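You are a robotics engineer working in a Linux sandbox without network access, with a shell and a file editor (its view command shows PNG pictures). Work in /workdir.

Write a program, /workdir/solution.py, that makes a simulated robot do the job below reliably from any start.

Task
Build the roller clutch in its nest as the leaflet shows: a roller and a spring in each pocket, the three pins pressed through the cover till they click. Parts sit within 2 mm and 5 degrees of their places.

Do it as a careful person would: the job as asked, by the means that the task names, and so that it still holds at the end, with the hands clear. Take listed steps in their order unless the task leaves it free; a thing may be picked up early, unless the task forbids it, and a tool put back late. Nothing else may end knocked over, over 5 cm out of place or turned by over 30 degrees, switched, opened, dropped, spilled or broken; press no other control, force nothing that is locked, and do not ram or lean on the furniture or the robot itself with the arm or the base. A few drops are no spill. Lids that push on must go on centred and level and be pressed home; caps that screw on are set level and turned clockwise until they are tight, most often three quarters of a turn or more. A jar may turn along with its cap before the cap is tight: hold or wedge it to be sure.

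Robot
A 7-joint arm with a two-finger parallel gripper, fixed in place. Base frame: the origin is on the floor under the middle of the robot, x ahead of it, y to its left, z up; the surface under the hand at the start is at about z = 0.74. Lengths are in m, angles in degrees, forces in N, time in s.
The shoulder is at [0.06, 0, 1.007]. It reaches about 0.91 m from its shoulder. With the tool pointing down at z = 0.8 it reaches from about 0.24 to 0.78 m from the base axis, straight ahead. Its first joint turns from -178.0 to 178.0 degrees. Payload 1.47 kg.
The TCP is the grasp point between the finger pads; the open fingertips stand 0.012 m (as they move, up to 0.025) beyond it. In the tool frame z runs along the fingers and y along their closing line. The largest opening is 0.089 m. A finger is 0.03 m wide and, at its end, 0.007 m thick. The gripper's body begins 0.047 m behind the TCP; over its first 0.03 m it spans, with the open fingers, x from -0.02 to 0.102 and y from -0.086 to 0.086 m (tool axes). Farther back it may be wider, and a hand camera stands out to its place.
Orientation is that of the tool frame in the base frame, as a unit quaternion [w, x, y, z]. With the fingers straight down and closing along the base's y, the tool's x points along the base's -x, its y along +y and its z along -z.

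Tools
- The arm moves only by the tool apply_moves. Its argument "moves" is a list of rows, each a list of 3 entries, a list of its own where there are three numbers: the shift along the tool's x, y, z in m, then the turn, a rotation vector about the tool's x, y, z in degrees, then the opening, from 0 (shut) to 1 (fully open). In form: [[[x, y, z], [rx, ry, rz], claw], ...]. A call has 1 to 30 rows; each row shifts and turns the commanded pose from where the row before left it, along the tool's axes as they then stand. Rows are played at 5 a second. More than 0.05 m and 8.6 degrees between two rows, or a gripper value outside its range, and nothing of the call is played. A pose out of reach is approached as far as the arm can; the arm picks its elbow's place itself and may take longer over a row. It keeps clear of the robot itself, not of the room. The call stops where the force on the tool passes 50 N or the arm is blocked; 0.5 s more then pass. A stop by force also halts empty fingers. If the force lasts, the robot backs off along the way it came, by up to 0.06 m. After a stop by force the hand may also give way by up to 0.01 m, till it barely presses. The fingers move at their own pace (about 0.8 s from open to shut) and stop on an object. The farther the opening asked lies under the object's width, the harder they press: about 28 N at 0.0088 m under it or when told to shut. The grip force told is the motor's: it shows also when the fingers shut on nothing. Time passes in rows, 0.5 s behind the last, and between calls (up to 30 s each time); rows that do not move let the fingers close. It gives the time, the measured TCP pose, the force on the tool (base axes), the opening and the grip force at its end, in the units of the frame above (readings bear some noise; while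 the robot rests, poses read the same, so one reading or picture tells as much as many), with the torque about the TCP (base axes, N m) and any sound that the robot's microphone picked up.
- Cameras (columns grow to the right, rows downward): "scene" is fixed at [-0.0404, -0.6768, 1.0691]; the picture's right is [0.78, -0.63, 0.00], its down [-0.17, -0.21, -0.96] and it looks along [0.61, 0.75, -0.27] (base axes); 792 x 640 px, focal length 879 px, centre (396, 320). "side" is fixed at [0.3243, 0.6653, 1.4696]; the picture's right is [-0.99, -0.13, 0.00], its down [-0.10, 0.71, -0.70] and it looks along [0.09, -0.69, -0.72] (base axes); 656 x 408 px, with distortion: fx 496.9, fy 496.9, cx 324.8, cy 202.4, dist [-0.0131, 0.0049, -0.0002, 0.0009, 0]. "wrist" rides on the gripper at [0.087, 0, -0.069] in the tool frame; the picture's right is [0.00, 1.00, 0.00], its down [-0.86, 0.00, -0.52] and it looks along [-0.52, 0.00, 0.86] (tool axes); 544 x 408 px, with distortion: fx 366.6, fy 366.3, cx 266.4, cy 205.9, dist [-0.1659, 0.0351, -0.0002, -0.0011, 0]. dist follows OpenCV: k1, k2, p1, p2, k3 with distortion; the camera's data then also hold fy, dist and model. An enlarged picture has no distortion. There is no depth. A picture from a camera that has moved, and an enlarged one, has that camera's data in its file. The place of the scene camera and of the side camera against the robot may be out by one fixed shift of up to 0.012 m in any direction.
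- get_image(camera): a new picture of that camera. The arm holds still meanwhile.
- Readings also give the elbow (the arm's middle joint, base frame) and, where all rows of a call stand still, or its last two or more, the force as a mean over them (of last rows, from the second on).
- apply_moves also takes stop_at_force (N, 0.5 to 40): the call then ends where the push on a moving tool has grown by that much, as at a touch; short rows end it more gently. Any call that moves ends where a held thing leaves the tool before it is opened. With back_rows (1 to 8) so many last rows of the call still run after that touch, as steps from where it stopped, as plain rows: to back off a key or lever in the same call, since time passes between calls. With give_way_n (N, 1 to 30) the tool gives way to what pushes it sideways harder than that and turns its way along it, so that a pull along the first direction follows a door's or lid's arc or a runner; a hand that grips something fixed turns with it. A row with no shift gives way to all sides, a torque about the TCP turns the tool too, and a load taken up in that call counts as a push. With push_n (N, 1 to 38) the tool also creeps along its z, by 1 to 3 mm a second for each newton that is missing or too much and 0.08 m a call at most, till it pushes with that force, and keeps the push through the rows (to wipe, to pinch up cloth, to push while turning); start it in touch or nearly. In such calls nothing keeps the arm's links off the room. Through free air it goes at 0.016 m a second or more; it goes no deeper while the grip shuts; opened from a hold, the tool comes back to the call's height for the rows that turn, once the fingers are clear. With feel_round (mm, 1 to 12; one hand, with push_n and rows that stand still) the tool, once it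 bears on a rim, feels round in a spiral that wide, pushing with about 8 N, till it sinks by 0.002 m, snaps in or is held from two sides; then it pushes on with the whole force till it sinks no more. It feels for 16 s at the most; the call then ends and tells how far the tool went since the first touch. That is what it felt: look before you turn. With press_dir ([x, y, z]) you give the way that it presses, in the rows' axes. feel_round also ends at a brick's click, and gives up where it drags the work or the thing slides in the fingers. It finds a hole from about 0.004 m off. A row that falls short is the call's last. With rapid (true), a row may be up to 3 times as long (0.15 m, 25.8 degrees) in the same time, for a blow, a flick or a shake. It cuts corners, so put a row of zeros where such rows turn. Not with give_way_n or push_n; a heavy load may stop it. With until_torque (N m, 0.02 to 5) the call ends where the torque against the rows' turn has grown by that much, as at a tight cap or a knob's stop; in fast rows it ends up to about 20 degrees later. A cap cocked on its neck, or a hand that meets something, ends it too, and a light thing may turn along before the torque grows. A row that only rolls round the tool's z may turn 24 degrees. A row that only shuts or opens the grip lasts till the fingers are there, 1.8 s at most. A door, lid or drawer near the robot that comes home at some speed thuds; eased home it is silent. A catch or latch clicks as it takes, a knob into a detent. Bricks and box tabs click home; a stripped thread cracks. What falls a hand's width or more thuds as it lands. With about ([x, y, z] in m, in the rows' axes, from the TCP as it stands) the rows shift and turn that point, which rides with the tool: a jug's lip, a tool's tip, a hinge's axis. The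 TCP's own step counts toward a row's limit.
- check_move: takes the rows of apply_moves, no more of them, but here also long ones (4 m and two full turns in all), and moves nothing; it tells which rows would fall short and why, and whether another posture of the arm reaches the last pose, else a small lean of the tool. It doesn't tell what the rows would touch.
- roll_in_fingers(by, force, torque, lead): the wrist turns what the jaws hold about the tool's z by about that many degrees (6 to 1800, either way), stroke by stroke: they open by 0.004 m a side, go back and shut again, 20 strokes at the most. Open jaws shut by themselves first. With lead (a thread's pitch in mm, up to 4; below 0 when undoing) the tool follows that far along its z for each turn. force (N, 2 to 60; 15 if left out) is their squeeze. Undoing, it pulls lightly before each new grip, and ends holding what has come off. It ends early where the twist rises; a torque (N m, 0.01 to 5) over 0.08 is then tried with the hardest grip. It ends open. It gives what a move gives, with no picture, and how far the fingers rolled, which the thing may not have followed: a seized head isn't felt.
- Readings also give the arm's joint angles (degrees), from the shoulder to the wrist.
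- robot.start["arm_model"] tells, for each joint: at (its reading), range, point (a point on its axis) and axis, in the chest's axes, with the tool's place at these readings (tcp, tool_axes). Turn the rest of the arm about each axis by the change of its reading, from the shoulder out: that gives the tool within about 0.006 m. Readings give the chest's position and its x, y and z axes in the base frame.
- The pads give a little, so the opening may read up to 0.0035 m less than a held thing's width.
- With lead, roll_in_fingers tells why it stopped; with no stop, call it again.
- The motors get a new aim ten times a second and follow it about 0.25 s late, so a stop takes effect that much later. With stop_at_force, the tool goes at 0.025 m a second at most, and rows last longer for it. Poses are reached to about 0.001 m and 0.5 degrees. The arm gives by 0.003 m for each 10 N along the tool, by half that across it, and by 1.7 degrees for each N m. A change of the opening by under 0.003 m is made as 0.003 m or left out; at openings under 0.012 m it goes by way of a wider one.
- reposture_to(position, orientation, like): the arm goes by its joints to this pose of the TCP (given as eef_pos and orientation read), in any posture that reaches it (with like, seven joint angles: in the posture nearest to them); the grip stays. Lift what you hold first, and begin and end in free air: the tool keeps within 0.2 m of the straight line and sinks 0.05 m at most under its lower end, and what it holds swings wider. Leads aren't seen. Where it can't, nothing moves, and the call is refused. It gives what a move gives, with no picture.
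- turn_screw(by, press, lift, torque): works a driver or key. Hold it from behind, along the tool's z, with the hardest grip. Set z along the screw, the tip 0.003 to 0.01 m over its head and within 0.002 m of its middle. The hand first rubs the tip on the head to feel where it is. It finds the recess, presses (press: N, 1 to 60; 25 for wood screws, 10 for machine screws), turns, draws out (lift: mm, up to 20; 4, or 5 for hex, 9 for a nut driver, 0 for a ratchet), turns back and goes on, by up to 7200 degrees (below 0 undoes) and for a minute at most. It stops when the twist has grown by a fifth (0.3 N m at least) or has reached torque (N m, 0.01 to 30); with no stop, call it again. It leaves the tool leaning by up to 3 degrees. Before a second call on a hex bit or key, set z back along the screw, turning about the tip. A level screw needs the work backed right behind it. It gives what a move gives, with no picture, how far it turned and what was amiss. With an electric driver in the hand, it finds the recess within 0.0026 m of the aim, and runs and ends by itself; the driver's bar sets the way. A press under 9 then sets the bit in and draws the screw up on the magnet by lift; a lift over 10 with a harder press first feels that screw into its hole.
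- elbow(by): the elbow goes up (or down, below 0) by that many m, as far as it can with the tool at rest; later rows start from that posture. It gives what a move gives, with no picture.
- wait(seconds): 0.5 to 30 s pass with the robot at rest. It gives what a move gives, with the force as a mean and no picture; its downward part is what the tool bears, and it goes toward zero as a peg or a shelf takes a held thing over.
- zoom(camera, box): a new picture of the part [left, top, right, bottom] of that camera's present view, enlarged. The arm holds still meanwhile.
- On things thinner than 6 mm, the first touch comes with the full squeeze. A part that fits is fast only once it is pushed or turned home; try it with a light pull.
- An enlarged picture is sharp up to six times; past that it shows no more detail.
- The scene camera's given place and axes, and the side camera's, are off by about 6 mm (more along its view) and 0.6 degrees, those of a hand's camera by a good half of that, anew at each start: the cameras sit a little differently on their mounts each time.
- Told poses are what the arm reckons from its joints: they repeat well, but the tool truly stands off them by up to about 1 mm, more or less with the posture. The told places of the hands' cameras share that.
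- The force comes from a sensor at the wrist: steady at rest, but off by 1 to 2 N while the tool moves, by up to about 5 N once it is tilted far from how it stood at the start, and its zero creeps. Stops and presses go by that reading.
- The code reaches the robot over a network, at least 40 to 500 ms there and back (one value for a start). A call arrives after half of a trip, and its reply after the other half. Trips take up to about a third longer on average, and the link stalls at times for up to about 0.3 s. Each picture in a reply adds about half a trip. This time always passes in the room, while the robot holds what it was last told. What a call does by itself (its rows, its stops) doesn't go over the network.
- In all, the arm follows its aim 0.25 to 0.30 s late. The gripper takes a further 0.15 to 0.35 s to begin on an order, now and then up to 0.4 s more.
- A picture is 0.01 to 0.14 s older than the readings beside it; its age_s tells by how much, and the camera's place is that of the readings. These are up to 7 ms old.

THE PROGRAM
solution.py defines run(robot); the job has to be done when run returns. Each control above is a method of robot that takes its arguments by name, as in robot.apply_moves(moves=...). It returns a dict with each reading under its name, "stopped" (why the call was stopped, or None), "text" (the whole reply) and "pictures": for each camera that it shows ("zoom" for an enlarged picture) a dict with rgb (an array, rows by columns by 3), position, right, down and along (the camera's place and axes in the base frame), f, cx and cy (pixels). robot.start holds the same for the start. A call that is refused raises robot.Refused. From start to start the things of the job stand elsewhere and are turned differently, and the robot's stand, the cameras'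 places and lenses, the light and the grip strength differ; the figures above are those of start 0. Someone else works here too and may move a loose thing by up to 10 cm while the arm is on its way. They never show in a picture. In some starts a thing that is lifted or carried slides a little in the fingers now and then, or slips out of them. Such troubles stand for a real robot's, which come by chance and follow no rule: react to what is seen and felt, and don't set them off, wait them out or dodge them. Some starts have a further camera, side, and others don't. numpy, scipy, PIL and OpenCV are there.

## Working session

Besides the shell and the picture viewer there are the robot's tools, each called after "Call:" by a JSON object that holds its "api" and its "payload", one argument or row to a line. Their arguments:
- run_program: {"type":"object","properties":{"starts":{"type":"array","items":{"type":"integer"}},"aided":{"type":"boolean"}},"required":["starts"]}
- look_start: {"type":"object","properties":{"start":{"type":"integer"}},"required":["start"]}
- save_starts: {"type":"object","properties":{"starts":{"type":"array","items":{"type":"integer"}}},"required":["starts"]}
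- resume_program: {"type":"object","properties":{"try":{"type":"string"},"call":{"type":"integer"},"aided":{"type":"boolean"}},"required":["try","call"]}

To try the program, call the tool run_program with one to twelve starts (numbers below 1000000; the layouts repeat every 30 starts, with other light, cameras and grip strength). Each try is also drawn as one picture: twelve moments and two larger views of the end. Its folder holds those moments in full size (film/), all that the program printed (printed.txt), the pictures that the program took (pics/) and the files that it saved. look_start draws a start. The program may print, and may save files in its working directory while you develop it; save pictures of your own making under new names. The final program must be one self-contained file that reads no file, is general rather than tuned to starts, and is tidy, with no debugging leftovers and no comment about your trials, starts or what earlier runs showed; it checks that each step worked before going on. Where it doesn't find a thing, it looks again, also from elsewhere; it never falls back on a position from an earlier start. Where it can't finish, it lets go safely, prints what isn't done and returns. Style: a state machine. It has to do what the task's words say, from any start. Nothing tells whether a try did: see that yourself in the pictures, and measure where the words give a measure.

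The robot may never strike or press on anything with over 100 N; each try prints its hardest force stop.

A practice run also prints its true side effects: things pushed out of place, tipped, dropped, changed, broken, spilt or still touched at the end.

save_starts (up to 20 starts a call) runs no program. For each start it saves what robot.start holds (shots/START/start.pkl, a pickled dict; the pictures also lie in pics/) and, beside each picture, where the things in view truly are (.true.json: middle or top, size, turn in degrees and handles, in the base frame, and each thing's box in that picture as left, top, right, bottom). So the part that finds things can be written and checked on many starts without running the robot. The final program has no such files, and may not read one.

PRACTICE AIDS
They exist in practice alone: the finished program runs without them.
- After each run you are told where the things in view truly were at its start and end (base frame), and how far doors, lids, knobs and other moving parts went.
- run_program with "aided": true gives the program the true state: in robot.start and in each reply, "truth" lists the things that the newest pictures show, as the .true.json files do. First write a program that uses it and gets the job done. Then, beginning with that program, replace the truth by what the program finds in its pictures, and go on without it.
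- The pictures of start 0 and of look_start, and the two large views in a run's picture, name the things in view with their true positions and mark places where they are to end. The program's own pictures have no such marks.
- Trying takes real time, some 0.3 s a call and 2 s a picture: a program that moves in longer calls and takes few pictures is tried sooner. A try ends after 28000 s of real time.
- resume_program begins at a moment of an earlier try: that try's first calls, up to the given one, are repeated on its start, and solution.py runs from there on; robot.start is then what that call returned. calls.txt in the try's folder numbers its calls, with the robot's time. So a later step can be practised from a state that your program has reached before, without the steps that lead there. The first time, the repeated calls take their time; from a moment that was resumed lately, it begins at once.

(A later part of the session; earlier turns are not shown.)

```bash
cd /workdir && cat src/a_head.py src/b_shapes.py src/c_vision.py
```

```text
"""Builds the roller clutch in its nest: ring, race, six rollers, six springs, cover, three pins.

Everything is found with the wrist camera, by laying edge models of the parts over its pictures.
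Lengths are in mm and angles in degrees; z is counted from the bench top.
"""
from copy import copy
from dataclasses import dataclass
from functools import lru_cache
from itertools import product

import cv2
import numpy as np
from scipy import ndimage
from scipy.optimize import least_squares
from scipy.spatial.transform import Rotation

ROUGH_BENCH = np.array([0.0, 0.0, 740.0])
SHOULDER = np.array([60.0, 0.0, 267.0])
UP = np.array([0.0, 0.0, 1.0])


# ---------------------------------------------------------------- geometry

def vec(*values):
    return np.array(values, float)


def turn(x=0.0, y=0.0, z=0.0):
    """Rotation matrix of a rotation vector."""
    return cv2.Rodrigues(np.radians(vec(x, y, z)))[0]


def wrap(angle, period=360.0):
    return (angle + period / 2) % period - period / 2


def heading(v):
    return np.degrees(np.arctan2(v[1], v[0]))


def toward(angle):
    return vec(np.cos(np.radians(angle)), np.sin(np.radians(angle)), 0)


def apart(a, b):
    """Distance in the plane of the bench."""
    return np.hypot(a[0] - b[0], a[1] - b[1])


class Pose:
    """A rigid placement; `a @ b` chains two of them and `a(points)` maps points."""

    def __init__(self, p=(0, 0, 0), axes=np.eye(3)):
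        self.p, self.axes = np.array(p, float), axes

    def __call__(self, points):
        return np.asarray(points, float) @ self.axes.T + self.p

    def __matmul__(self, other):
        return Pose(self(other.p), self.axes @ other.axes)

    def inverse(self):
        return Pose(-self.p @ self.axes, self.axes.T)

    def shifted(self, by):
        return Pose(self.p + by, self.axes)

    @property
    def yaw(self):
        return heading(self.axes[:, 0])

    @property
    def tilt(self):
        return np.degrees(np.arccos(np.clip(self.axes[2, 2], -1, 1)))


def tool_pose(p, yaw, pitch=0.0, roll=0.0):
    """Fingers down, camera side toward `yaw`; a positive pitch swings the fingertips that way."""
    return Pose(p, turn(z=yaw) @ turn(y=-pitch) @ turn(x=180 + roll))


def tool_angles(pose):
    """Yaw, pitch and roll as `tool_pose` takes them."""
    axes = pose.axes
    return pose.yaw, np.degrees(np.arcsin(axes[2, 0])), np.degrees(np.arctan2(-axes[2, 1], -axes[2, 2]))


def bearing(p):
    return heading(p - SHOULDER)


def around_shoulder(radius, angle, z):
    return vec(SHOULDER[0], SHOULDER[1], z) + radius * toward(angle)


# ---------------------------------------------------------------- models of the parts

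def circle(radius, z, centre=(0, 0), count=None):
    """Points on a level circle, each followed by its tangent."""
    a = np.linspace(0, 2 * np.pi, count or int(16 + 2 * radius), endpoint=False)
    return np.c_[centre[0] + radius * np.cos(a), centre[1] + radius * np.sin(a), z + 0 * a, -np.sin(a), np.cos(a), 0 * a]


def line(a, b):
    """Points on a straight edge, each followed by its tangent."""
    a, b = vec(*a), vec(*b)
    length = np.linalg.norm(b - a)
    t = np.linspace(0, 1, int(length / 1.5) + 3)[1:-1, None]
    return np.c_[a + t * (b - a), np.tile((b - a) / length, (len(t), 1))]


class Shape:
    """A solid swept round its z axis, with the edges that it shows in a picture."""
    RAY = vec(0.5, 1, 2, 3.5, 5.5, 8, 11, 15, 20, 26, 33, 42)

    def __init__(self, profile, edges, walls=()):
        self.edges, self.walls = np.vstack(edges), walls
        self.radius, self.height = np.max(profile, axis=0)
        self.middle = vec(0, 0, self.height / 2)
        self.hull = np.vstack([circle(r, z, count=24)[:, :3] for r, z in profile])
        solid = np.zeros((int(self.height * 10) + 5, int(self.radius * 10) + 5), np.uint8)
        cv2.fillPoly(solid, [np.int32(np.array(profile) * 10)], 1)
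        solid[0] = 0
        self.solid = cv2.erode(solid, np.ones((5, 5), np.uint8)) > 0

    def radial(self, points):
        return np.hypot(points[..., 0], points[..., 1])

    def outline(self, eye):
        """The edges seen from `eye` (in the part's frame), flanks of round walls included."""
        edges = [self.edges]
        for radius, low, high in self.walls:
            if np.hypot(*eye[:2]) > 2 * radius:
                spread = np.degrees(np.arccos(radius / np.hypot(*eye[:2])))
                for side in (-spread, spread):
                    foot = radius * toward(heading(eye) + side)
                    edges.append(line(foot + low * UP, foot + high * UP))
        edges = np.vstack(edges)
        sight = eye - edges[:, :3]
        sight /= np.linalg.norm(sight, axis=1, keepdims=True)
        probes = edges[:, None, :3] + sight[:, None] * self.RAY[:, None]
        rows = np.clip(probes[..., 2] * 10, 0, self.solid.shape[0] - 1).astype(int)
        columns = np.clip(self.radial(probes) * 10, 0, self.solid.shape[1] - 1).astype(int)
        end_on = np.abs((sight * edges[:, 3:]).sum(1)) > 0.97
        return edges[~self.solid[rows, columns].any(1) & ~end_on]


class SpringShape(Shape):
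    """The folded strip fills a prism whose long faces are slightly slanted."""
    HALF_LENGTH, HALF_WIDTH, SLANT, HEIGHT = 5.2, 3.7, -0.117, 19.0

    def __init__(self, end_only=False):
        a, b, h = self.HALF_LENGTH, self.HALF_WIDTH, self.HEIGHT
        corners = [(x, y + self.SLANT * x) for x, y in ((a, b), (-a, b), (-a, -b), (a, -b))]
        edges = []
        for first, second in zip(corners, corners[1:] + corners[:1]):
            edges.append(line((*first, h), (*second, h)))
            if not end_only:
                edges += [line((*first, 0), (*second, 0)), line((*first, 0), (*first, h))]
        super().__init__([(0, 0), (a, 0), (a, h), (0, h)], edges)
        self.hull = np.array(list(product((-5.25, 5.25), (-4.35, 4.35), (0, h))))

    def radial(self, points):
        across = np.abs(points[..., 1] - self.SLANT * points[..., 0]) * self.HALF_LENGTH / self.HALF_WIDTH
        return np.maximum(np.abs(points[..., 0]), across)


def turned(profile, rims, walls, more=()):
    return Shape(profile, [circle(*rim) for rim in rims] + list(more), walls)


HOUSING_TOP, POCKET_FLOOR, RING_SEAT, PLATE_TOP, COVER_PLATE = 44.0, 24.0, 16.0, 12.0, 6.0
PIN_CIRCLE, FIRST_HOLE, SPRING_PLACE, POCKET_END = 42.17, -22.05, 11.0, 15.85


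def housing_shape():
    pocket = [(25, -7.29), (37.4, -7.29), (38.03, 6.55), (36.97, 16.65), (24.21, 16.65), (24.21, 9)]
    rim = np.vstack([line((*a, HOUSING_TOP), (*b, HOUSING_TOP)) for a, b in zip(pocket, pocket[1:])])
    pockets = [(rim.reshape(-1, 3) @ turn(z=60 * k).T).reshape(-1, 6) for k in range(6)]
    holes = [circle(3.9, HOUSING_TOP, PIN_CIRCLE * toward(FIRST_HOLE + 120 * k)) for k in range(3)]
    profile = [(25, PLATE_TOP), (50, PLATE_TOP), (50, HOUSING_TOP), (25, HOUSING_TOP)]
    return turned(profile, [(49.75, HOUSING_TOP)], [], pockets + holes)


SHAPES = {
    "housing": housing_shape(),
    "ring": turned([(17, 0), (24, 0), (24, 7.4), (23.4, 8), (17.6, 8), (17, 7.4)],
                   [(23.4, 8), (17.6, 8), (24, 7.4), (17, 7.4), (24, 0.5)], []),
    "race": turned([(17, 0), (24, 0), (24, 19.4), (23.4, 20), (21, 20), (21, 32.5), (19.5, 34), (17.8, 34), (17, 33.2)],
                   [(19.5, 34), (17.8, 34), (21, 32.5), (17, 33.2), (23.4, 20), (24, 0.5)], [(24, 1, 19), (21, 21, 32)]),
    "cover": turned([(21.3, 0), (50.5, 0), (50.5, 5.4), (50, 6), (28.3, 6), (28.3, 16.3), (27.6, 17), (22, 17), (21.3, 16.3)],
                    [(50, 6), (27.6, 17), (22, 17)], [],
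                    [circle(3.9, 6, PIN_CIRCLE * toward(120 * k)) for k in range(3)]),
    "roller": turned([(0, 0), (5.2, 0), (6, 0.8), (6, 18.2), (5.2, 19), (0, 19)],
                     [(5.2, 19), (6, 18.2), (6, 0.8), (5.2, 0)], [(6, 1, 18)]),
    "spring": SpringShape(),
    "spring end": SpringShape(end_only=True),
    "roller end": turned([(0, 18), (6, 18), (5.2, 19), (0, 19)], [], [], [circle(5.2, 19, count=60)]),
    "pin": turned([(0, 0), (2.4, 0), (3, 0.6), (3, 16), (6, 16), (6, 24), (5, 25), (0, 25)],
                  [(5, 25), (6, 24), (6, 16), (3, 0.6)], [(6, 16, 24), (3, 1, 16)]),
}


# ---------------------------------------------------------------- pictures and model fitting

def camera_mount():
    along = vec(-0.517, 0, 0.856) / np.hypot(0.517, 0.856)
    return Pose((87.0, 0, -69.3), np.c_[(0, 1, 0), np.cross(along, (0, 1, 0)), along])


MOUNT = camera_mount()
CELL, CORNER, CELLS = 2.0, vec(120, -900), (450, 900)      # the map of the bench
GRID = np.dstack([*(np.indices(CELLS) * CELL + CORNER[:, None, None]), np.zeros(CELLS)])


class View:
    """An enlarged wrist picture with its camera's place and its edges."""

    def __init__(self, picture, mount_error, origin=ROUGH_BENCH):
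        axes = Rotation.from_matrix(np.c_[picture["right"], picture["down"], picture["along"]]).as_matrix()
        self.told = Pose(1000 * vec(*picture["position"]) - origin, axes)
        self.camera = self.told @ mount_error
        self.f, self.centre = picture["f"], vec(picture["cx"], picture["cy"]) - 0.5
        self.rgb = np.asarray(picture["rgb"])
        self.size = vec(*self.rgb.shape[1::-1])
        self.hidden = np.zeros(self.rgb.shape[:2], np.uint8)
        red, green, blue = cv2.split(np.log(cv2.GaussianBlur(self.rgb.astype(np.float32), (0, 0), 2) + 3))
        self.hue, self.light = np.float16(np.dstack([green - (red + blue) / 2, blue - red])), np.float16(green)
        image = 4000 * cv2.GaussianBlur(np.log(self.rgb.astype(np.float32) + 40), (0, 0), 0.9)
        gx, gy = (cv2.Sobel(image, -1, a, 1 - a, scale=1 / 8) for a in (1, 0))
        strongest = (gx ** 2 + gy ** 2).argmax(2)[..., None]
        gx, gy = (np.take_along_axis(g, strongest, 2)[..., 0] for g in (gx, gy))
        slope = np.hypot(gx, gy)
        self.faint = max(3.5 * float(np.median(slope)), 24)
        self.even = (slope < max(120, 2.5 * self.faint)) & (self.rgb.max(2) < 254)
        scaled = [np.clip(g * 100 / self.faint, -20000, 20000).astype(np.int16) for g in (gx, gy)]
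        self.edge = cv2.Canny(*scaled, 100, 200, L2gradient=True) > 0
        self.image, self.normal, self.fields = np.int16(image), np.float16(np.arctan2(gy, gx)), {}

    @property
    def tool(self):
        return self.told @ MOUNT.inverse()

    def project(self, points):
        q = (points - self.camera.p) @ self.camera.axes
        return q[..., :2] / np.maximum(q[..., 2:], 1) * self.f + self.centre

    def onto_level(self, pixels, z):
        rays = np.c_[(pixels - self.centre) / self.f, np.ones(len(pixels))] @ self.camera.axes.T
        return self.camera.p + rays * (z - self.camera.p[2]) / np.minimum(rays[:, 2:], -0.05)

    def laid_flat(self, mask, z, margin=3):
        """The cells of the map where a mask of this picture falls on that level."""
        inside = np.zeros_like(self.hidden)
        inside[margin:-margin, margin:-margin] = (mask & (self.hidden == 0))[margin:-margin, margin:-margin]
        lens = np.array([(self.f, 0, self.centre[0]), (0, self.f, self.centre[1]), (0, 0, 1)])
        plane = np.c_[(0, CELL, 0), (CELL, 0, 0), GRID[0, 0] + z * UP - self.camera.p]
        flags = cv2.INTER_NEAREST | cv2.WARP_INVERSE_MAP
        return cv2.warpPerspective(inside, lens @ self.camera.axes.T @ plane, CELLS[::-1], flags=flags) > 0

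    def scale(self, point):
        """Pixels for each mm at that point."""
        return self.f / max((point - self.camera.p) @ self.camera.axes[:, 2], 1)

    def shows(self, pixels, margin=3):
        inside = ((pixels > margin) & (pixels < self.size - 1 - margin)).all(-1)
        return inside & (self.lookup(self.hidden, pixels) == 0)

    def lookup(self, image, pixels):
        at = np.clip(np.rint(pixels), 0, self.size - 1).astype(int)
        return image[at[..., 1], at[..., 0]]

    def copy(self):
        twin = copy(self)
        twin.hidden = self.hidden.copy()
        return twin

    def hide(self, points):
        """Leaves out what lies behind the convex body with these corners."""
        cv2.fillConvexPoly(self.hidden, cv2.convexHull(np.int32(self.project(points))), 1)
        self.edge, self.fields = self.edge & (self.hidden == 0), {}

    def field(self, blur):
        """Edge directions (as doubled angles, in hundredths), spread over `blur` pixels."""
        blur = round(max(blur, 1))
        if blur not in self.fields:
            angle = 2 * np.float32(self.normal)
            spread = cv2.GaussianBlur(np.dstack([np.cos(angle), np.sin(angle)]) * self.edge[..., None], (0, 0), blur) * 2.5 * blur
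            self.fields[blur] = np.int8(100 * spread / np.maximum(np.linalg.norm(spread, axis=2, keepdims=True), 1))
        return self.fields[blur]

    def trace(self, shape, pose):
        """Where the model's edges fall in the picture: points in space, pixels and normals."""
        edges = shape.outline(pose.inverse()(self.camera.p))
        points = pose(edges[:, :3])
        pixels = self.project(points)
        along = self.project(points + 0.01 * edges[:, 3:] @ pose.axes.T) - pixels
        normals = along[:, ::-1] * (1, -1) / np.linalg.norm(along, axis=1, keepdims=True)
        keep = self.shows(pixels)
        return points[keep], pixels[keep], normals[keep]

    def nearest_edges(self, pixels, normals, reach):
        """How far along each normal the picture's edge lies (pixels), and how clear it is (0 to 1)."""
        stride = max(0.5, reach / 12)
        steps = np.arange(-np.ceil(reach / stride) - 2, np.ceil(reach / stride) + 2.5) * stride
        across = pixels[:, None] + normals[:, None] * steps[:, None]
        profile = 0.0
        for side in (-1.5, 0, 1.5):
            at = (across + side * (normals[:, ::-1] * (1, -1))[:, None]).astype(np.float32)
            profile = profile + cv2.remap(self.image, at, None, cv2.INTER_LINEAR, borderMode=cv2.BORDER_REPLICATE)
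        slope = np.abs(profile[:, 2:] - profile[:, :-2]).max(2) / (6 * stride * self.faint)
        before, here, after, steps = slope[:, :-2], slope[:, 1:-1], slope[:, 2:], steps[2:-2]
        merit = ((here > before) & (here >= after)) * np.minimum(here, 4) * np.exp(-(steps / reach) ** 2)
        best = np.arange(len(pixels)), merit.argmax(1)
        bend = np.minimum(before[best] - 2 * here[best] + after[best], -1e-6)
        offset = steps[best[1]] + stride * np.clip((before[best] - after[best]) / (2 * bend), -0.5, 0.5)
        skew = np.cos(self.lookup(self.normal, pixels + normals * offset[:, None]) - np.arctan2(*normals.T[::-1]))
        return offset, (merit[best] > 0) * np.clip(here[best] - 0.6, 0, 1) * (np.abs(skew) > 0.85)


def slide(views, shape, pose, reach, stride=1.0):
    """Tries all level shifts within `reach`; gives the best pose and how well its edges agree."""
    steps = np.arange(-reach, reach + 0.01, stride)
    shifts = np.array([(x, y, 0) for x in steps for y in steps])
    total, count = np.zeros(len(shifts)), 20
    for view in views:
        points, pixels, normals = view.trace(shape, pose)
        middle = pose(shape.middle)
        moved = pixels + (view.project(middle + shifts) - view.project(middle))[:, None]
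        doubled = np.c_[normals[:, 0] ** 2 - normals[:, 1] ** 2, 2 * normals[:, 0] * normals[:, 1]]
        total += np.einsum("snk,nk->s", view.lookup(view.field(0.8 * stride * view.scale(middle)), moved), doubled)
        count += len(points)
    return pose.shifted(shifts[total.argmax()]), total.max() / count / 100


LEVEL = vec(5, 5, 0, 0, 0, 20)
STANDING = vec(5, 5, 2, 0, 0, 20)
FREE = vec(5, 5, 3, 15, 15, 20)


def fit(views, shape, pose, play=LEVEL, reach=1.6, frame=np.eye(3)):
    """Draws a model onto the edges of the pictures; gives its pose and the share of its edges found.

    `play` tells how far it may shift along and turn about the axes of `frame`.
    """
    moved, score = np.zeros(6), 0.0
    for span in (reach, reach, 0.6 * reach, 0.6, 0.4, 0.3, 0.3):
        middle = pose(shape.middle)
        rows, gaps, weights, found = [], [], [], []
        for view in views:
            points, pixels, normals = view.trace(shape, pose)
            if len(points) == 0:
                continue
            scale = view.scale(middle)
            window = max(span * scale, 1.5)
            offset, clear = view.nearest_edges(pixels, normals, window)
            pull = np.stack([((view.project(points + 0.01 * axis) - pixels) * normals).sum(1) * 100 for axis in frame.T], 1)
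            rows.append(np.c_[pull, np.radians(np.cross((points - middle) @ frame, pull))] * play / scale)
            gaps.append(offset / scale)
            weights.append(clear / (1 + (2.5 * offset / window) ** 2))
            found.append(clear * np.exp(-(offset / max(0.25 * scale, 1.0)) ** 2))
        if not rows:
            return pose, 0.0
        rows, gaps, weights, found = map(np.concatenate, (rows, gaps, weights, found))
        step = np.linalg.solve(rows.T * weights @ rows + 0.5 * np.eye(6), rows.T * weights @ gaps - 0.5 * moved)
        moved += step
        spin = turn(*frame @ (step * play)[3:])
        pose = Pose(middle + spin @ (pose.p - middle) + frame @ (step * play)[:3], spin @ pose.axes)
        score = found.sum() / (len(found) + 10)
    return pose, score


def match(view, shape, pose, reach, play):
    """The pose within `reach` of that one which fits the picture best, and its score."""
    return fit([view], shape, slide([view], shape, pose, reach, 0.5)[0], play, 0.8)
```

```bash
cd /workdir && cat src/h_job.py | head -420
```

```text
# ---------------------------------------------------------------- the job

@dataclass(eq=False)
class Seat:
    """A place in the clutch, in the housing's frame."""
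    kind: str
    pose: Pose
    rim: float              # the height from which the part is lowered into it
    outward: float = 0.0    # the heading away from the housing's axis
    filled: bool = False    # the part has been seen in it
    felt: bool = False      # the part has been felt to go all the way down
    along: float = 0.0      # how far a roller stands from its place, toward the spring's

    @property
    def done(self):
        return self.filled and self.felt


def leaflet_seats():
    """The seats in the order of the leaflet's steps."""
    seats = [Seat("ring", Pose((0, 0, RING_SEAT)), HOUSING_TOP), Seat("race", Pose((0, 0, POCKET_FLOOR)), HOUSING_TOP)]
    for kind, place in (("roller", (30.4, 0.0, POCKET_FLOOR)), ("spring", (30.7, SPRING_PLACE, POCKET_FLOOR))):
        seats += [Seat(kind, Pose(axes=turn(z=angle)) @ Pose(place), HOUSING_TOP, angle) for angle in range(0, 360, 60)]
    seats.append(Seat("cover", Pose((0, 0, HOUSING_TOP), turn(z=FIRST_HOLE)), POCKET_FLOOR + SHAPES["race"].height))
    for angle in FIRST_HOLE + vec(0, 120, 240):
        foot = PIN_CIRCLE * toward(angle) + (HOUSING_TOP + COVER_PLATE - 16) * UP
        seats.append(Seat("pin", Pose(foot), HOUSING_TOP + COVER_PLATE, angle))
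    return seats


class Job:
    """A state machine: each state is a method that returns the next one, or None at the end."""
    MOST_MISHAPS, MOST_SEARCHES, MOST_APPROACHES, LOOKING_OPENING = 12, 6, 60, 26

    def __init__(self, robot):
        self.arm = Arm(robot)
        self.seats = leaflet_seats()
        self.housing = self.bench = None
        self.parts, self.shunned, self.vacated = [], [], []
        self.seat, self.part, self.grasp, self.held = self.seats[0], None, None, None
        self.mishaps = self.searches = self.approaches = self.surveys = self.seen_high = 0
        self.unsure = False

    def run(self):
        state = self.find_housing
        while state:
            try:
                state = state()
            except (Mishap, self.arm.robot.Refused) as trouble:
                print(f"{state.__name__}: {trouble}")
                self.mishaps += 1
                self.unsure = True
                state = self.recover if self.mishaps <= self.MOST_MISHAPS + 3 else None
        missing = [seat.kind for seat in self.seats if not seat.done]
        print("Not done: " + ", ".join(missing) if missing else "The clutch is built.")

    # -- what stands where

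    def seats_of(self, *kinds):
        return [seat for seat in self.seats if seat.kind in kinds]

    def built(self):
        return [Part(seat.kind, self.housing @ seat.pose) for seat in self.seats if seat.filled]

    def obstacles(self):
        return Obstacles(self.bench, [part for part in self.parts if part is not self.part and part.score > 0.28] + self.built())

    def promise(self, part):
        """How likely a part is there and can be had; failures at its place count against it."""
        return part.score - 0.2 * sum(apart(part.middle, old.p) < 25 for old in self.shunned)

    def fitting_turn(self):
        """The tool's yaw at the seat that twists the wrist least, and the side of the pads for the part."""
        straight = bearing(self.housing.p)
        if self.seat.kind in SMALL:
            outward = self.housing.yaw + self.seat.outward
            return (outward, -1) if abs(wrap(outward - straight)) < 80 else (outward + 180, 1)
        if self.seat.kind == "cover" and self.held:
            error = (self.housing @ self.seat.pose).yaw - (tool_pose(UP, straight) @ self.held).yaw
            return straight + wrap(error, 120), 0
        return straight, 0

    def righting_pitch(self):
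        """The tool's pitch at which the held part stands upright."""
        axis = self.held.axes[:, 2]
        return wrap(np.degrees(np.arctan2(axis[0], -axis[2])), 180 if self.part.kind in ("roller", "ring") else 360)

    def tool_at(self, foot):
        """The tool pose that has the held part upright over its seat with its foot at that height."""
        tool = tool_pose((0, 0, 0), self.fitting_turn()[0], self.righting_pitch())
        return tool.shifted((*self.housing(self.seat.pose.p)[:2], foot) - (tool @ self.held).p)

    # -- getting about

    def hand_cloud(self):
        """Points on the hand and on what it holds, in the tool frame."""
        points = hand_points(round(max(self.arm.width, self.arm.opening)))
        return np.vstack([points, self.held(self.part.shape.hull)]) if self.held else points

    def above(self, pose, gap, margin, obstacles):
        """That pose, raised as far as needed to keep the hand and its load `gap` above all that is within `margin`."""
        return pose.shifted(max(obstacles.depth(pose(self.hand_cloud()), margin).max() + gap, 0) * UP)

    def travel(self, *goals):
        """Goes up, across by way of these poses and down to the last, clear of everything on the map."""
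        arm, obstacles, cloud = self.arm, self.obstacles(), self.hand_cloud()
        for stops in ([arm.aim, *goals], [arm.aim, drawn_in(arm.aim), *goals[:-1], drawn_in(goals[-1]), goals[-1]]):
            route, easy = [], True
            for start, goal in zip(stops, stops[1:]):
                way = [start] + arm.way(start, goal, 25, 10)
                height = max(pose.p[2] + max(obstacles.depth(pose(cloud), 20).max() + 14, 50 - pose(cloud)[:, 2].min())
                             for pose in way)
                way = [pose.shifted(max(height - pose.p[2], 0) * UP) for pose in way]
                route, easy = route + [way[0], way[-1]], easy and all(map(within_reach, way[1:-1]))
            if easy:
                break
        arm.move(*route, goals[-1], brisk=not self.held)

    def way_round(self, goal):
        """Poses that bring a small part round the housing to its seat, never over the bore or other pockets."""
        start, centre = self.arm.aim, self.housing.p * (1, 1, 0)
        outward = heading(self.housing(self.seat.pose.p) - centre)
        sweep = wrap(heading(start.p - centre) - outward)
        angles = [outward + np.sign(sweep) * angle for angle in (125, 75, 25) if angle < abs(sweep) - 10]
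        first, last = (wrap(pose.yaw - bearing(pose.p)) for pose in (start, goal))
        poses = []
        for angle, twist in zip(angles, np.linspace(first, last, len(angles) + 1)[1:]):
            place = centre + 85 * toward(angle) + goal.p[2] * UP
            poses.append(tool_pose(place, bearing(place) + twist))
        return poses

    def let_go(self, lift):
        self.arm.grip(max(self.arm.width + 7, 16))
        self.held = None
        self.arm.move(self.arm.aim.shifted(lift * UP), settle=1)

    # -- looking

    def sweep(self, radius, pitch, angles):
        """Pictures of strips of the bench from high up."""
        views = []
        for angle in angles:
            self.arm.move(camera_over(around_shoulder(radius, angle, 340), angle, pitch), brisk=True)
            views += [self.arm.zoom([left, 0, left + 290, 218]) for left in (0, 254)]
        return views

    def look_down(self, twist, pitch, height):
        """A picture of the whole housing from above, with the tool so turned."""
        top, yaw = self.housing((0, 0, HOUSING_TOP)), bearing(self.housing.p) + twist
        pose = camera_over(top + height * (UP + np.tan(np.radians(19 - pitch)) * toward(yaw)), yaw, pitch)
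        self.arm.opening = self.LOOKING_OPENING
        self.arm.raise_elbow()
        if self.bench:
            self.travel(self.above(pose, 10, 8, self.obstacles()))
        else:
            self.arm.move(pose, brisk=True)
        return self.arm.look_at(top, 58)

    def locate_housing(self, view):
        """Takes the housing's place from a picture that shows it clearly; it has some play in its nest."""
        view, cover = view.copy(), self.seats_of("cover")[0]
        for part in self.built():
            if part.kind in ("race", "pin"):
                view.hide(part.corners[part.corners[:, 2] > HOUSING_TOP])
        if self.held:
            view.hide((view.tool @ self.held)(self.part.shape.hull * 1.05))
        shape, within = (SHAPES["cover"], cover.pose) if cover.filled else (SHAPES["housing"], Pose())
        pose, score = match(view, shape, self.housing @ within, 3, STANDING)
        if score > 0.3:
            pose = pose @ within.inverse()
            self.housing = Pose(pose.p * (1, 1, 0), turn(z=pose.yaw))

    def look_into(self, seat, view):
        """Notes whether the seat has its part; `view` shows the housing from straight above."""
        place, hue = self.housing @ seat.pose, self.bench.hue
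        if seat.kind in ("roller", "spring"):
            view = self.arm.look_at(place((0, 3, 19)), 16)
        if seat.kind == "roller":
            starts = [(0, along, 0) for along in (0, 2.5, 5, 7.5, 10)]
        else:
            starts = [(0, 0, proud) for proud in ((0, 5, 10) if seat.kind == "pin" else (0,))]
        shape = SHAPES.get(seat.kind + " end", SHAPES[seat.kind])
        play = LEVEL if seat.kind in ("roller", "spring") else STANDING
        pose, score = max((match(view, shape, place @ Pose(start), 1.5, play) for start in starts), key=lambda trial: trial[1])
        error = place.inverse() @ pose
        if seat.kind == "ring":
            seat.filled = score > 0.4 and colour_at([view], pose((20.5, 0, 8)), hue)[0] < -0.5 and error.p[2] < 4
        elif seat.kind == "spring":
            seat.filled = score > 0.3 and colour_at([view], pose((0, 0, 19)), hue)[0] > 0.4 and apart(error.p, (0, 0)) < 2
        elif seat.kind == "roller":
            seat.filled, seat.along = score > 0.45, error.p[1]
        else:
            seat.filled = score > 0.34 and abs(error.yaw) < (1.8 if seat.kind == "cover" else 180)
        seat.felt = seat.felt and seat.filled

    def viewpoints(self, yaw, pitch):
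        """Two tool poses for a close look at the chosen part, turned as near to `yaw` as leaves the sight free."""
        middle, small = self.part.middle, self.part.kind in SMALL
        others, everything = self.obstacles(), Obstacles(self.bench, self.parts + self.built())
        inward = np.sign(450 - apart(middle, SHOULDER)) * toward(bearing(middle))
        choices = []
        for aside, lean in product(sorted(range(-150, 181, 30), key=abs), (pitch, 20, 35)):
            poses, cost = [], abs(aside) / 30 + abs(lean - pitch) / 15
            for slant in np.radians(vec(8, 28) - lean if small else vec(16, 24) - lean):
                eye = middle + (135 if small else 165) * (np.cos(slant) * UP + np.sin(slant) * toward(yaw + aside))
                nearer = (self.above(camera_over(eye + way * inward, yaw + aside, lean), 10, 20, everything)
                          for way in range(0, 80, 8))
                poses.append(next(filter(within_reach, nearer), None))
                if poses[-1]:
                    sight = np.linspace(middle + 5 * UP, poses[-1](MOUNT.p), 50)
                    cost += sum((others.depth(sight, margin) > 0).sum() for margin in (0, 4, 8)) / 1.5
            choices += [(cost, poses)] * all(poses)
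            if choices and min(cost for cost, _ in choices) <= abs(aside) / 30:
                break
        if not choices:
            raise Mishap(f"the {self.part.kind} is out of reach")
        return min(choices, key=lambda choice: choice[0])[1]

    def inspect(self, yaw, pitch):
        """Measures the chosen part in two close pictures, the tool turned as it will be for the grasp."""
        part, views = self.part, []
        for pose in self.viewpoints(yaw, pitch):
            self.travel(pose)
            views.append(self.arm.look_at(part.middle, part.shape.radius + 16))
        for reach in (6, 17):
            found = identify(views, [part.kind], part.middle, part.level if part.level > 6 else 0, reach, self.bench.hue)
            if found and found.score > (0.42 if part.kind in SMALL else 0.33):
                if min(fit([view], part.shape, found.pose, LEVEL, 0.6)[1] for view in views) > 0.25:
                    break
        else:
            return None
        floors = (0, PLATE_TOP, HOUSING_TOP + COVER_PLATE * (part.kind == "pin"))
        self.seen_high = next((found.level - floor for floor in floors if abs(found.level - floor) < 3.5), 0)
        return found.pose.shifted(-self.seen_high * UP)

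    def sight_held(self):
        """Looks at the part in the fingers and notes where it has slid or swung; tells whether it was seen."""
        shape, held = self.part.shape, self.held
        view = self.arm.look_at((self.arm.pose @ held)(shape.middle), shape.radius + 12)
        tool = view.tool.shifted(self.seen_high * (self.grasp.tool.axes[2] @ view.tool.axes.T))
        middle = held(shape.middle)
        swung = [Pose(middle, turn(y=angle)) @ held.shifted(-middle) for angle in (0, -8, 8, -16, 16, -28, 28)]
        slid = [slide([view], shape, tool @ pose, 8, 0.8) for pose in swung]
        pose = max(slid, key=lambda trial: trial[1] + 0.03 * (trial is slid[0]))[0]
        pose, score = fit([view], shape, pose, vec(4, 1, 4, 2, 15, 10), 1.2, tool.axes)
        if score < 0.3:
            return False
        seen, sight = tool.inverse() @ pose, held.p - MOUNT.p
        change = seen @ held.inverse()
        across = np.linalg.norm(np.cross(seen.p - held.p, sight)) / np.linalg.norm(sight)
        if across > 1.7 or np.linalg.norm(seen.p - held.p) > 3.5 or change.tilt > 3.5:
            self.held = seen
        elif self.part.kind == "cover":
            self.held = Pose(held.p, turn(z=change.yaw) @ held.axes)
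        return True

    # -- states: getting to know the bench

    def find_housing(self):
        self.arm.opening = self.LOOKING_OPENING
        for radius, angle in product((545, 470, 620), (0, 20, -20)):
            views = self.sweep(radius, 16, [angle]) + [self.arm.zoom([127, 0, 417, 218])]
            found = find_large(views, "housing", GRID[..., 0] < 690)
            if found.score > 0.3 and seeing(views, found.pose((0, 0, HOUSING_TOP)), margin=35):
                self.housing = found.pose
                return self.calibrate
        print("The housing is nowhere to be seen.")
        return self.finish

    def calibrate(self):
        """Finds how the camera sits on the hand by looking at the housing from all sides."""
        self.arm.mount_error = Pose()
        stands = ((0, 10, 165), (-110, 0, 170), (-70, 30, 150), (-45, 0, 135), (45, 0, 135), (70, 30, 150), (110, 0, 170))
        self.arm.mount_error, self.housing = sight_mount([self.look_down(*stand) for stand in stands], self.housing)
        return self.gauge

    def gauge(self):
        """Touches the top of the housing, and from then on counts heights from the bench under it."""
        arm, top = self.arm, self.housing((0, 0, HOUSING_TOP))
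        arm.opening = 66
        goal = tool_pose(top + fingertip(arm.opening) * UP, bearing(top))
        arm.move(goal.shifted(40 * UP), goal.shifted(5 * UP))
        arm.feel(goal.shifted(-4.5 * UP), force=3, stride=1.0)
        level = arm.pose.p[2] - fingertip(arm.width) - HOUSING_TOP
        arm.move(goal.shifted(60 * UP), settle=1)
        arm.origin = arm.origin + level * UP
        arm.aim, self.housing.p[2] = arm.aim.shifted(-level * UP), 0
        return self.survey

    def survey(self):
        """Maps the bench and all loose parts; each survey looks from other places than the last."""
        self.arm.rise(240)
        self.arm.opening = self.LOOKING_OPENING
        self.surveys += 1
        stagger, views = (0, 30, -25, 15, -10)[(self.surveys - 1) % 5], []
        for (radius, pitch), way in zip(((365, 8), (455, 16), (585, 16), (690, 24)), (1, -1, 1, -1)):
            self.arm.unwind()
            radius += stagger
            ends = np.degrees(np.arcsin(np.clip((self.housing.p[1] + vec(-310, 310) + stagger) / radius, -0.8, 0.8)))
            count = int(np.radians(ends[1] - ends[0]) * radius / 240) + 2
            views += self.sweep(radius, pitch, np.linspace(*ends, count)[::way])
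        self.bench = self.bench or Bench(self.housing, views)
        self.bench.learn(views)
        kinds = [seat.kind for seat in self.seats_of("cover", "race", "ring")[::-1] if not seat.filled]
        larger = find_large_parts(views, self.bench, kinds, [old.p for old in self.shunned if old.purpose == "look"])
        self.bench.settle(larger)
        self.part, self.parts = None, larger + find_small_parts(views, self.bench, larger)
        return self.choose if self.surveys == 1 else self.search_housing

    def search_housing(self):
        """Looks for a part that has come down on the clutch itself."""
        if not all(seat.filled for seat in self.seats_of(self.seat.kind)):
            views = [self.look_down(twist, pitch, 190) for twist, pitch in ((70, 0), (0, 19), (-70, 0))]
            stray = find_on_housing(views, self.seat.kind, self.bench, self.built())
            if stray.score > 0.4:
                self.parts.append(stray)
        return self.choose

    # -- states: fetching a part

    def choose(self):
        """Takes the next seat in the leaflet's order, and the likeliest part for it."""
        self.unsure = False
        seat = next((seat for seat in self.seats if not seat.done), None)
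        if seat is None:
            return self.finish
        if seat is not self.seat:
            self.seat, self.vacated, self.mishaps, self.searches, self.approaches = seat, [], 0, 0, 0
        parts = [part for part in self.parts if part.kind == seat.kind and self.promise(part) > 0.28 - 0.12 * self.searches]
        strays = [part for part in parts if part.level > 28]
        if seat.filled and not strays:
            return self.press
        self.part = max(strays or parts, key=self.promise, default=None)
        self.approaches += bool(self.part)
        self.searches += not self.part
        if self.searches > self.MOST_SEARCHES or self.approaches > self.MOST_APPROACHES:
            print(f"No {seat.kind} can be found and fetched.")
            return self.finish
        return self.approach if self.part else self.survey

    def approach(self):
        """Looks closely at the part and settles on a grasp."""
        arm, part, side = self.arm, self.part, self.fitting_turn()[1]
        arm.opening = self.LOOKING_OPENING
        arm.unwind()
        grasp = best_grasp(part, side, self.obstacles(), self.shunned, bearing(part.middle))
        doubt = Grasp("look", part.middle, 0, 0, 0, 0)
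        self.shunned.append(doubt)
        for _ in range(3):
            yaw, pitch = (grasp.yaw, np.clip(grasp.pitch, 0, 35)) if grasp else (bearing(part.middle), 30)
            pose = self.inspect(yaw, pitch)
            if pose is None:
                self.parts.remove(part)
                if part.score < 0.4:
                    return self.choose
                raise Mishap(f"the {part.kind} is not where it was seen")
            moved = apart(pose(part.shape.middle), part.middle) > 7
            part.pose, part.score = pose, 1.0
            self.parts = [part] + [other for other in self.parts
                                   if apart(other.middle, part.middle) > (9 if other.score > 0.45 else 17)]
            if part.kind not in SMALL:
                self.bench.settle([part])
            grasp = best_grasp(part, side, self.obstacles(), self.shunned, yaw)
            if grasp is None:
                doubt.purpose = "none"
                raise Mishap(f"the {part.kind} cannot be grasped where it is")
            if abs(wrap(grasp.yaw - yaw)) < 12 and not moved:
                break
        self.shunned.remove(doubt)
        self.grasp = grasp
        return self.pick

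    def pick(self):
        arm, grasp, part = self.arm, self.grasp, self.part
        arm.opening = grasp.opening
        over = grasp.tool.shifted((part.corners[:, 2].max() + 4 - grasp.tool(hand_points(grasp.opening))[:, 2].min()) * UP)
        self.shunned.append(grasp)
        self.travel(self.above(over, 3, 8, self.obstacles()))
        if not arm.feel(grasp.tool, force=4) and arm.pose.p[2] > grasp.p[2] + 1.5:
            raise Mishap(f"the fingers met something on their way down to the {part.kind}")
        arm.grip(0)
        if not grasp.width - 3.5 < arm.width < grasp.width + 2:
            raise Mishap(f"the fingers closed to {arm.width:.1f} mm, not on the {part.kind}")
        self.shunned.pop()
        arm.gripped = arm.width
        self.held = arm.pose.inverse() @ part.pose
        self.held.p[1] -= self.held(part.shape.middle)[1]
        return self.carry if grasp.purpose == "fit" and not self.seat.filled else self.set_down

    def set_down(self):
        """Takes the held part to a free spot, and stands it up there if the grasp allows that."""
        arm, part = self.arm, self.part
        stays_lying = self.grasp.purpose == "shift" and not part.upright

        def place():
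            pitch = self.grasp.pitch if stays_lying else np.clip(self.righting_pitch(), SHALLOWEST - 8, STEEPEST + 4)
            return free_spot(part, self.held, pitch, self.fitting_turn()[1], self.bench, self.obstacles(), self.vacated)

        self.vacated.append(part.middle)
        goal, before = place(), self.held
        self.travel(goal.shifted(12 * UP))
        if self.sight_held() and self.held is not before:
            goal = place()
            self.travel(goal.shifted(12 * UP))
        arm.move(goal.shifted(5 * UP))
        arm.feel(goal.shifted(-3 * UP), force=2, stride=1.0)
        part.pose = arm.pose @ self.held
        self.let_go(25)
        return self.recover if self.unsure else self.choose

    # -- states: fitting it

    def carry(self):
        """Brings the part over its seat, and measures the housing and the part in the fingers there."""
        arm, seat, before = self.arm, self.seat, self.held
        goal = self.tool_at(seat.rim + 12)
        if seat.kind in SMALL:
            self.travel(*self.way_round(goal), goal)
            self.locate_housing(arm.look_at(self.housing((0, 0, HOUSING_TOP)), 52))
        else:
```

```bash
cd /workdir && sed -n 420,540p src/h_job.py; cat src/d_arm.py
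```

```text
        else:
            self.travel(goal)
        if not self.sight_held() or abs(self.righting_pitch()) > 8 or abs(self.held.p[0] - before.p[0]) > 4:
            raise Mishap(f"the {seat.kind} sits badly in the fingers")
        return self.insert

    def wedge_in(self, offset, slant):
        """Slips the spring in at a slant between the pocket's end and a roller that is in its way."""
        frame, edge = self.housing @ self.seat.pose, vec(0, -4.35, 0)
        upright = frame.inverse() @ self.tool_at(POCKET_FLOOR).shifted(offset)

        def leaning(angle, along, depth):
            """The spring's low edge that far from the pocket's end and that deep in it."""
            place = (0, POCKET_END - SPRING_PLACE - along, HOUSING_TOP - POCKET_FLOOR - depth)
            return frame @ Pose(place, turn(x=angle)) @ Pose(-edge) @ upright

        width, slope = 8.7 * np.cos(np.radians(slant)), np.tan(np.radians(slant))
        self.arm.move(self.tool_at(self.seat.rim + 6), leaning(slant, 0.5, -3))
        way = [leaning(slant, 0.5, 0.5 * slope - 0.3), leaning(slant, width + 0.5, (width + 0.5) * slope - 0.5)]
        way += [leaning(angle, 8.7 * np.cos(np.radians(angle)) + 0.5, width * slope) for angle in np.linspace(slant, 0, 5)[1:]]
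        return self.arm.feel(*way, force=12, stride=1.0)

    def attempts(self):
        """Offsets from the seat (outward, round the housing) to try in turn, each with a slant for a spring."""
        offsets = [(0, 0), (0.8, 0), (-0.8, 0), (0, 0.8), (0, -0.8), (1.7, 0), (-1.7, 0), (0, 1.6), (0, -1.6)]
        straight = [(offset, 0) for offset in offsets]
        if self.seat.kind != "spring":
            return straight
        crowding = next(seat.along for seat in self.seats_of("roller") if seat.outward == self.seat.outward)
        slanted = [((out, 0), 20 if crowding < 5 else 30) for out in (0, 0.7, -0.7, 0, 1.3, -1.3)]
        return straight[:4] + slanted[:3] + straight[5:7] if crowding < 1.2 else slanted

    def insert(self):
        """Lowers the part into its seat as far as the fingers can follow, trying round about where it catches."""
        arm, seat = self.arm, self.seat
        floor = HOUSING_TOP + COVER_PLATE * (seat.kind in ("pin", "cover"))
        tips = self.tool_at(0)(hand_points(round(arm.width)))[:, 2].min()
        foot = max(seat.pose.p[2] - 1.0, floor + 0.6 - tips)
        deep = 41.0 if seat.kind == "pin" else foot + (0.8 if seat.kind == "ring" else 2.2)
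        for offset, slant in self.attempts():
            offset = turn(z=self.housing.yaw + seat.outward) @ (*offset, 0)
            arm.move(self.tool_at(seat.rim + 2.5).shifted(offset))
            unloaded = arm.force
            if slant and not self.wedge_in(offset, slant):
                arm.move(arm.aim.shifted(6 * UP), settle=1)
                continue
            arm.feel(self.tool_at(foot).shifted(offset), force=4, stride=1.2)
            arm.work_down(self.tool_at(deep).p[2], unloaded, 14 if seat.kind in ("pin", "cover") or slant else 8)
            reached = (arm.pose @ self.held).p[2]
            if reached < HOLDS[seat.kind].entered:
                arm.relax(unloaded)
                self.let_go(seat.rim + self.part.shape.height + 3 - reached - tips)
                self.parts.remove(self.part)
                seat.felt = seat.kind in ("roller", "spring") and reached < deep + 0.5
                return self.check if seat.felt else self.press
            arm.move(arm.aim.shifted((seat.rim + 2.5 - reached + arm.pose.p[2] - arm.aim.p[2]) * UP), settle=1)
        raise Mishap(f"the {seat.kind} does not go into its place")

    def press(self):
        """Presses the part home with the fingertips, and feels whether its top is where it should be."""
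        arm, seat, hold = self.arm, self.seat, HOLDS[self.seat.kind]
        top = seat.pose.p[2] + SHAPES[seat.kind].height
        top = max(top, HOUSING_TOP) if seat.kind in SMALL else top
        spot = self.housing(seat.pose.p + hold.offset * toward(seat.outward))
        goal = tool_pose((*spot[:2], top + fingertip(hold.pressing[0])), self.fitting_turn()[0])
        arm.grip(hold.pressing[0])
        self.travel(goal.shifted(max(62 - top, 18) * UP))
        unloaded, clicks = arm.force, arm.clicks
        if arm.feel(goal.shifted(4 * UP), force=4, stride=2.5):
            arm.feel(goal.shifted(-3 * UP), force=4, stride=1.0)
        arm.work_down(goal.p[2] + 0.8, unloaded, hold.pressing[1])
        proud = arm.pose.p[2] - goal.p[2]
        arm.move(goal.shifted(max(70 - top, 25) * UP), settle=1)
        seat.felt = -2 < proud < (1.9 if arm.clicks > clicks else 1.4)
        if not seat.felt:
            raise Mishap(f"the top of the {seat.kind} is {proud:.1f} mm off its height")
        return self.check

    def check(self):
        """Looks whether the part is in its seat; after a mishap, and at the end of a step, at all seats of its kind."""
        seat, alike = self.seat, self.seats_of(self.seat.kind)
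        twist = np.clip(wrap(self.arm.aim.yaw - bearing(self.housing.p)), -70, 70)
        view = self.look_down(twist, 19, 160)
        if seat.kind != "cover":
            self.locate_housing(view)
        for other in alike if self.unsure or seat is alike[-1] else [seat]:
            self.look_into(other, view)
        if seat.kind == "cover" and seat.filled:
            self.locate_housing(view)
        if self.unsure:
            return self.survey
        if not seat.filled:
            raise Mishap(f"the {seat.kind} is not seen in its place")
        return self.choose

    # -- states: trouble and the end

    def recover(self):
        """Sets down what is still held, gets clear and looks at everything afresh."""
        arm = self.arm
        if arm.gripped and self.mishaps <= self.MOST_MISHAPS + 1:
            arm.move(arm.aim.shifted(30 * UP))
            return self.set_down
        self.held = None
        arm.grip(min(arm.width + 8, FULL_OPENING))
        arm.rise(150)
        if self.mishaps > self.MOST_MISHAPS:
            return self.finish
        arm.unwind()
        return self.check if self.bench else self.find_housing

    def finish(self):
        self.arm.rise(220)
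        return None


def run(robot):
    Job(robot).run()
# ---------------------------------------------------------------- the arm and the hand

FULL_OPENING = 89.0
SIDE_STIFFNESS = 5.0     # N for each mm that the tool is held aside from its aim
STILL = [[0, 0, 0], [0, 0, 0]]


class Mishap(Exception):
    """A step did not go as meant; the job looks again and retries."""


def fingertip(width):
    """How far the fingertips stand beyond the TCP at this opening."""
    return np.sqrt(55 ** 2 - (width / 2 - 9) ** 2) - 29.4


def hand_boxes(width):
    """The hand as boxes (low corner, high corner) in the tool frame, the fingers first."""
    half, tip = width / 2, fingertip(width)
    side = [((-15.5, half, tip - 55), (15.5, half + 7, tip)), ((-8.5, half, tip - 55), (8.5, half + 14, tip - 8)),
            ((-18, 0, -77), (18, half + 42, tip - 55))]
    mirrored = [((a[0], -b[1], a[2]), (b[0], -a[1], b[2])) for a, b in side]
    body = [((-20, -45, -77), (102, 45, -47)), ((-42, -52, -150), (105, 52, -77)), ((-55, -55, -290), (55, 55, -150))]
    return [box for pair in zip(side, mirrored) for box in pair] + body


def posture(pose):
    """The distance from shoulder to wrist, and the sizes of the three wrist angles, for a pose with the elbow up."""
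    upper_arm, forearm, along = 297.7, 351.2, pose.axes[:, 2]
    ahead = toward(bearing(pose.p)) - 0.7 * UP
    for _ in range(5):
        crank = ahead - (ahead @ along) * along
        wrist = pose.p - 247 * along - 76 * crank / np.linalg.norm(crank) - SHOULDER
        span = np.linalg.norm(wrist)
        bend = np.arccos(np.clip((span ** 2 + forearm ** 2 - upper_arm ** 2) / (2 * span * forearm), -1, 1))
        slope = np.arcsin(wrist[2] / span) - bend - np.radians(12.75)
        ahead = np.cos(slope) * toward(heading(wrist)) + np.sin(slope) * UP
    hinge = np.cross(ahead, along) / np.linalg.norm(np.cross(ahead, along))
    cosines = vec(hinge @ toward(heading(wrist) + 90), ahead @ along, -hinge @ pose.axes[:, 1])
    return span, *np.degrees(np.arccos(np.clip(cosines, -1, 1)))


def within_reach(pose):
    """Whether the arm gets there with its elbow and its wrist bent and its joints clear of their stops."""
    span, fifth, sixth, seventh = posture(pose)
    return 215 < span < 632 and fifth < 110 and sixth > 14 and seventh < 130 + 0.4 * (180 - pose.tilt)


def drawn_in(pose):
    """A pose near that one from which the arm can swing and twist freely."""
    yaw, pitch, _ = tool_angles(pose)
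    radius = np.clip(apart(pose.p, SHOULDER), 340, 540)
    return tool_pose(around_shoulder(radius, bearing(pose.p), pose.p[2]), yaw, np.clip(pitch, -10, 3))


class Arm:
    """Moves the tool to poses in the bench's frame and keeps track of what was commanded."""

    def __init__(self, robot):
        self.robot, self.reply = robot, robot.start
        self.origin = ROUGH_BENCH
        self.clicks = 0
        self.aim = self.pose
        self.twist = -robot.start["joint angles"][6]
        self.opening, self.gripped = FULL_OPENING, 0.0
        self.mount_error = Pose()

    @property
    def pose(self):
        w, x, y, z = self.reply["orientation"]
        return Pose(1000 * vec(*self.reply["eef_pos"]) - self.origin, Rotation.from_quat([x, y, z, w]).as_matrix())

    @property
    def width(self):
        return 1000 * self.reply["grip_width"]

    @property
    def force(self):
        return vec(*self.reply.get("mean force", self.reply["ft_force"]))

    def resume(self):
        """Takes the pose that the arm stands in as the one to go on from."""
        self.aim, self.twist = self.pose, -self.reply["joint angles"][6]

    def play(self, steps, **options):
        """Plays rows; tells whether all of them ran."""
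        claw = float(np.clip(self.opening / FULL_OPENING, 0, 1))
        for first in range(0, len(steps), 30):
            self.reply = self.robot.apply_moves(moves=[[*step, claw] for step in steps[first:first + 30]], **options)
            self.clicks += any(sound in str(self.reply.get("heard")) for sound in ("snap", "click"))
            slipped = self.gripped and (self.width < self.gripped - 4 or "left the tool" in (self.reply["stopped"] or ""))
            if slipped or self.reply["stopped"] or "out of reach" in self.reply["text"]:
                self.resume()
                if slipped:
                    self.gripped = 0.0
                    raise Mishap("the part slipped out of the fingers")
                return False
        return True

    def way(self, start, goal, stride, swing):
        """Poses along an arc round the shoulder that never take the last joint through its stops."""
        def coordinates(pose):
            yaw, pitch, roll = tool_angles(pose)
            return vec(apart(pose.p, SHOULDER), bearing(pose.p), pose.p[2], wrap(yaw - bearing(pose.p)), pitch, roll)

        first, last = coordinates(start), coordinates(goal)
        if start is self.aim:
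            first[3] = self.twist + wrap(first[3] - self.twist)
        way = last - first
        length = np.linalg.norm([way[0], np.radians(way[1]) * max(first[0], last[0]), way[2]])
        count = int(max(length / stride, (np.hypot(way[1] + way[3], way[4]) + abs(way[5])) / swing)) + 1
        return [tool_pose(around_shoulder(radius, angle, z), angle + twist, pitch, roll)
                for radius, angle, z, twist, pitch, roll in np.linspace(first, last, count + 1)[1:]]

    def steps_to(self, goal, stride, swing):
        """The rows to a pose, rounded as the robot rounds them."""
        steps = []
        for pose in self.way(self.aim, goal, stride, swing):
            change = self.aim.inverse() @ pose
            shift = np.round(change.p, 1)
            spin = np.round(Rotation.from_matrix(change.axes).as_rotvec(degrees=True), 1)
            self.aim = self.aim @ Pose(shift, turn(*spin))
            steps.append([(shift / 1000).tolist(), spin.tolist()])
        self.twist = wrap(goal.yaw - bearing(goal.p))
        return steps

    def move(self, *goals, brisk=False, settle=2):
        """Goes through free air by way of these poses."""
        steps = []
        for goal in goals:
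            if np.linalg.norm(goal.p - self.aim.p) > 0.2 or np.abs(goal.axes - self.aim.axes).max() > 0.003:
                steps += self.steps_to(goal, *((80, 20) if brisk else (40, 8))) + [STILL]
        if self.play(steps + [STILL] * (settle - 1), rapid=brisk):
            drift = self.pose.p - self.aim.p
            self.aim = self.aim.shifted(drift - 0.6 * np.clip(drift, -0.8, 0.8))
            return
        if self.reply["stopped"]:
            raise Mishap(f"the move ended early ({self.reply['stopped']})")
        if np.linalg.norm(goals[-1].p - self.aim.p) > 4 or np.abs(goals[-1].axes - self.aim.axes).max() > 0.05:
            raise Mishap("the arm fell short")

    def feel(self, *goals, force, stride=2.0):
        """Goes gently by way of these poses; tells whether it got there without meeting that force."""
        return self.play([step for goal in goals for step in self.steps_to(goal, stride, 2)] + [STILL], stop_at_force=force)

    def give_way(self, unloaded, down=0.0):
        """One short step that yields to the sideways load and goes so far down."""
        sideways = np.clip((self.force - unloaded) * (1, 1, 0) / SIDE_STIFFNESS, -0.6, 0.6)
        self.play(self.steps_to(self.aim.shifted(sideways - down * UP), 5, 5) + [STILL] * 2)

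    def work_down(self, height, unloaded, force):
        """Pushes down to a height with up to that force, letting chamfers guide the tool."""
        while self.pose.p[2] > height and (self.force - unloaded)[2] < force and self.aim.p[2] > height - force:
            self.give_way(unloaded, 1.0 + force / 30)

    def relax(self, unloaded):
        """Sheds a sideways load, which would fling the held part as the fingers open."""
        for _ in range(4):
            if apart(self.force, unloaded) > 1.1:
                self.give_way(unloaded)

    def grip(self, opening):
        self.opening, self.gripped = opening, 0.0
        self.play([STILL] * 3)

    def rise(self, height):
        if self.aim.p[2] < height - 1:
            self.play(self.steps_to(self.aim.shifted((height - self.aim.p[2]) * UP), 30, 8))

    def raise_elbow(self):
        """Brings the elbow back up where it has drifted sideways, which uses up the last joint's range."""
        elbow = 1000 * vec(*self.reply["elbow"]) - self.origin - SHOULDER
        if abs(elbow @ toward(bearing(self.aim.p) + 90)) > 110:
            self.reply = self.robot.elbow(by=0.3)
            self.resume()

    def unwind(self):
        """Takes the arm to its plain posture, high over the bench, where its joints have wound up."""
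        joints = self.reply["joint angles"]
        if max(abs(joints[2]), abs(joints[4])) > 70:
            self.rise(270)
            angle = float(np.clip(bearing(self.aim.p), -30, 30))
            goal = tool_pose(around_shoulder(400, angle, 280), angle)
            x, y, z, w = Rotation.from_matrix(goal.axes).as_quat().tolist()
            self.reply = self.robot.reposture_to(position=((goal.p + self.origin) / 1000).tolist(), orientation=[w, x, y, z],
                                                 like=[angle, -25, 0, 135, 0, 70, 0])
            self.resume()
        self.raise_elbow()

    def zoom(self, box):
        reply = self.robot.zoom(camera="wrist", box=[int(round(edge)) for edge in box])
        view = View(reply["pictures"]["zoom"], self.mount_error, self.origin)
        for box in hand_boxes(self.width)[:6]:
            view.hide(view.tool(list(product(*zip(*box)))))
        return view

    def look_at(self, point, span):
        """A picture that shows `span` mm to each side of a point."""
        q = (self.pose @ MOUNT @ self.mount_error).inverse()(point)
        slant = q[:2] / q[2]
        pixel = vec(266.4, 205.9) + 366.6 * slant * (1 - 0.166 * slant @ slant)
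        half = np.clip(366.6 * span / q[2], 34, 204) * vec(4 / 3, 1)
        centre = np.clip(pixel, half, vec(544, 408) - half)
        return self.zoom([*(centre - half), *(centre + half)])


def camera_over(point, yaw, pitch):
    """The tool pose that puts the camera at that point."""
    return tool_pose(point, yaw, pitch) @ Pose(-MOUNT.p)
```

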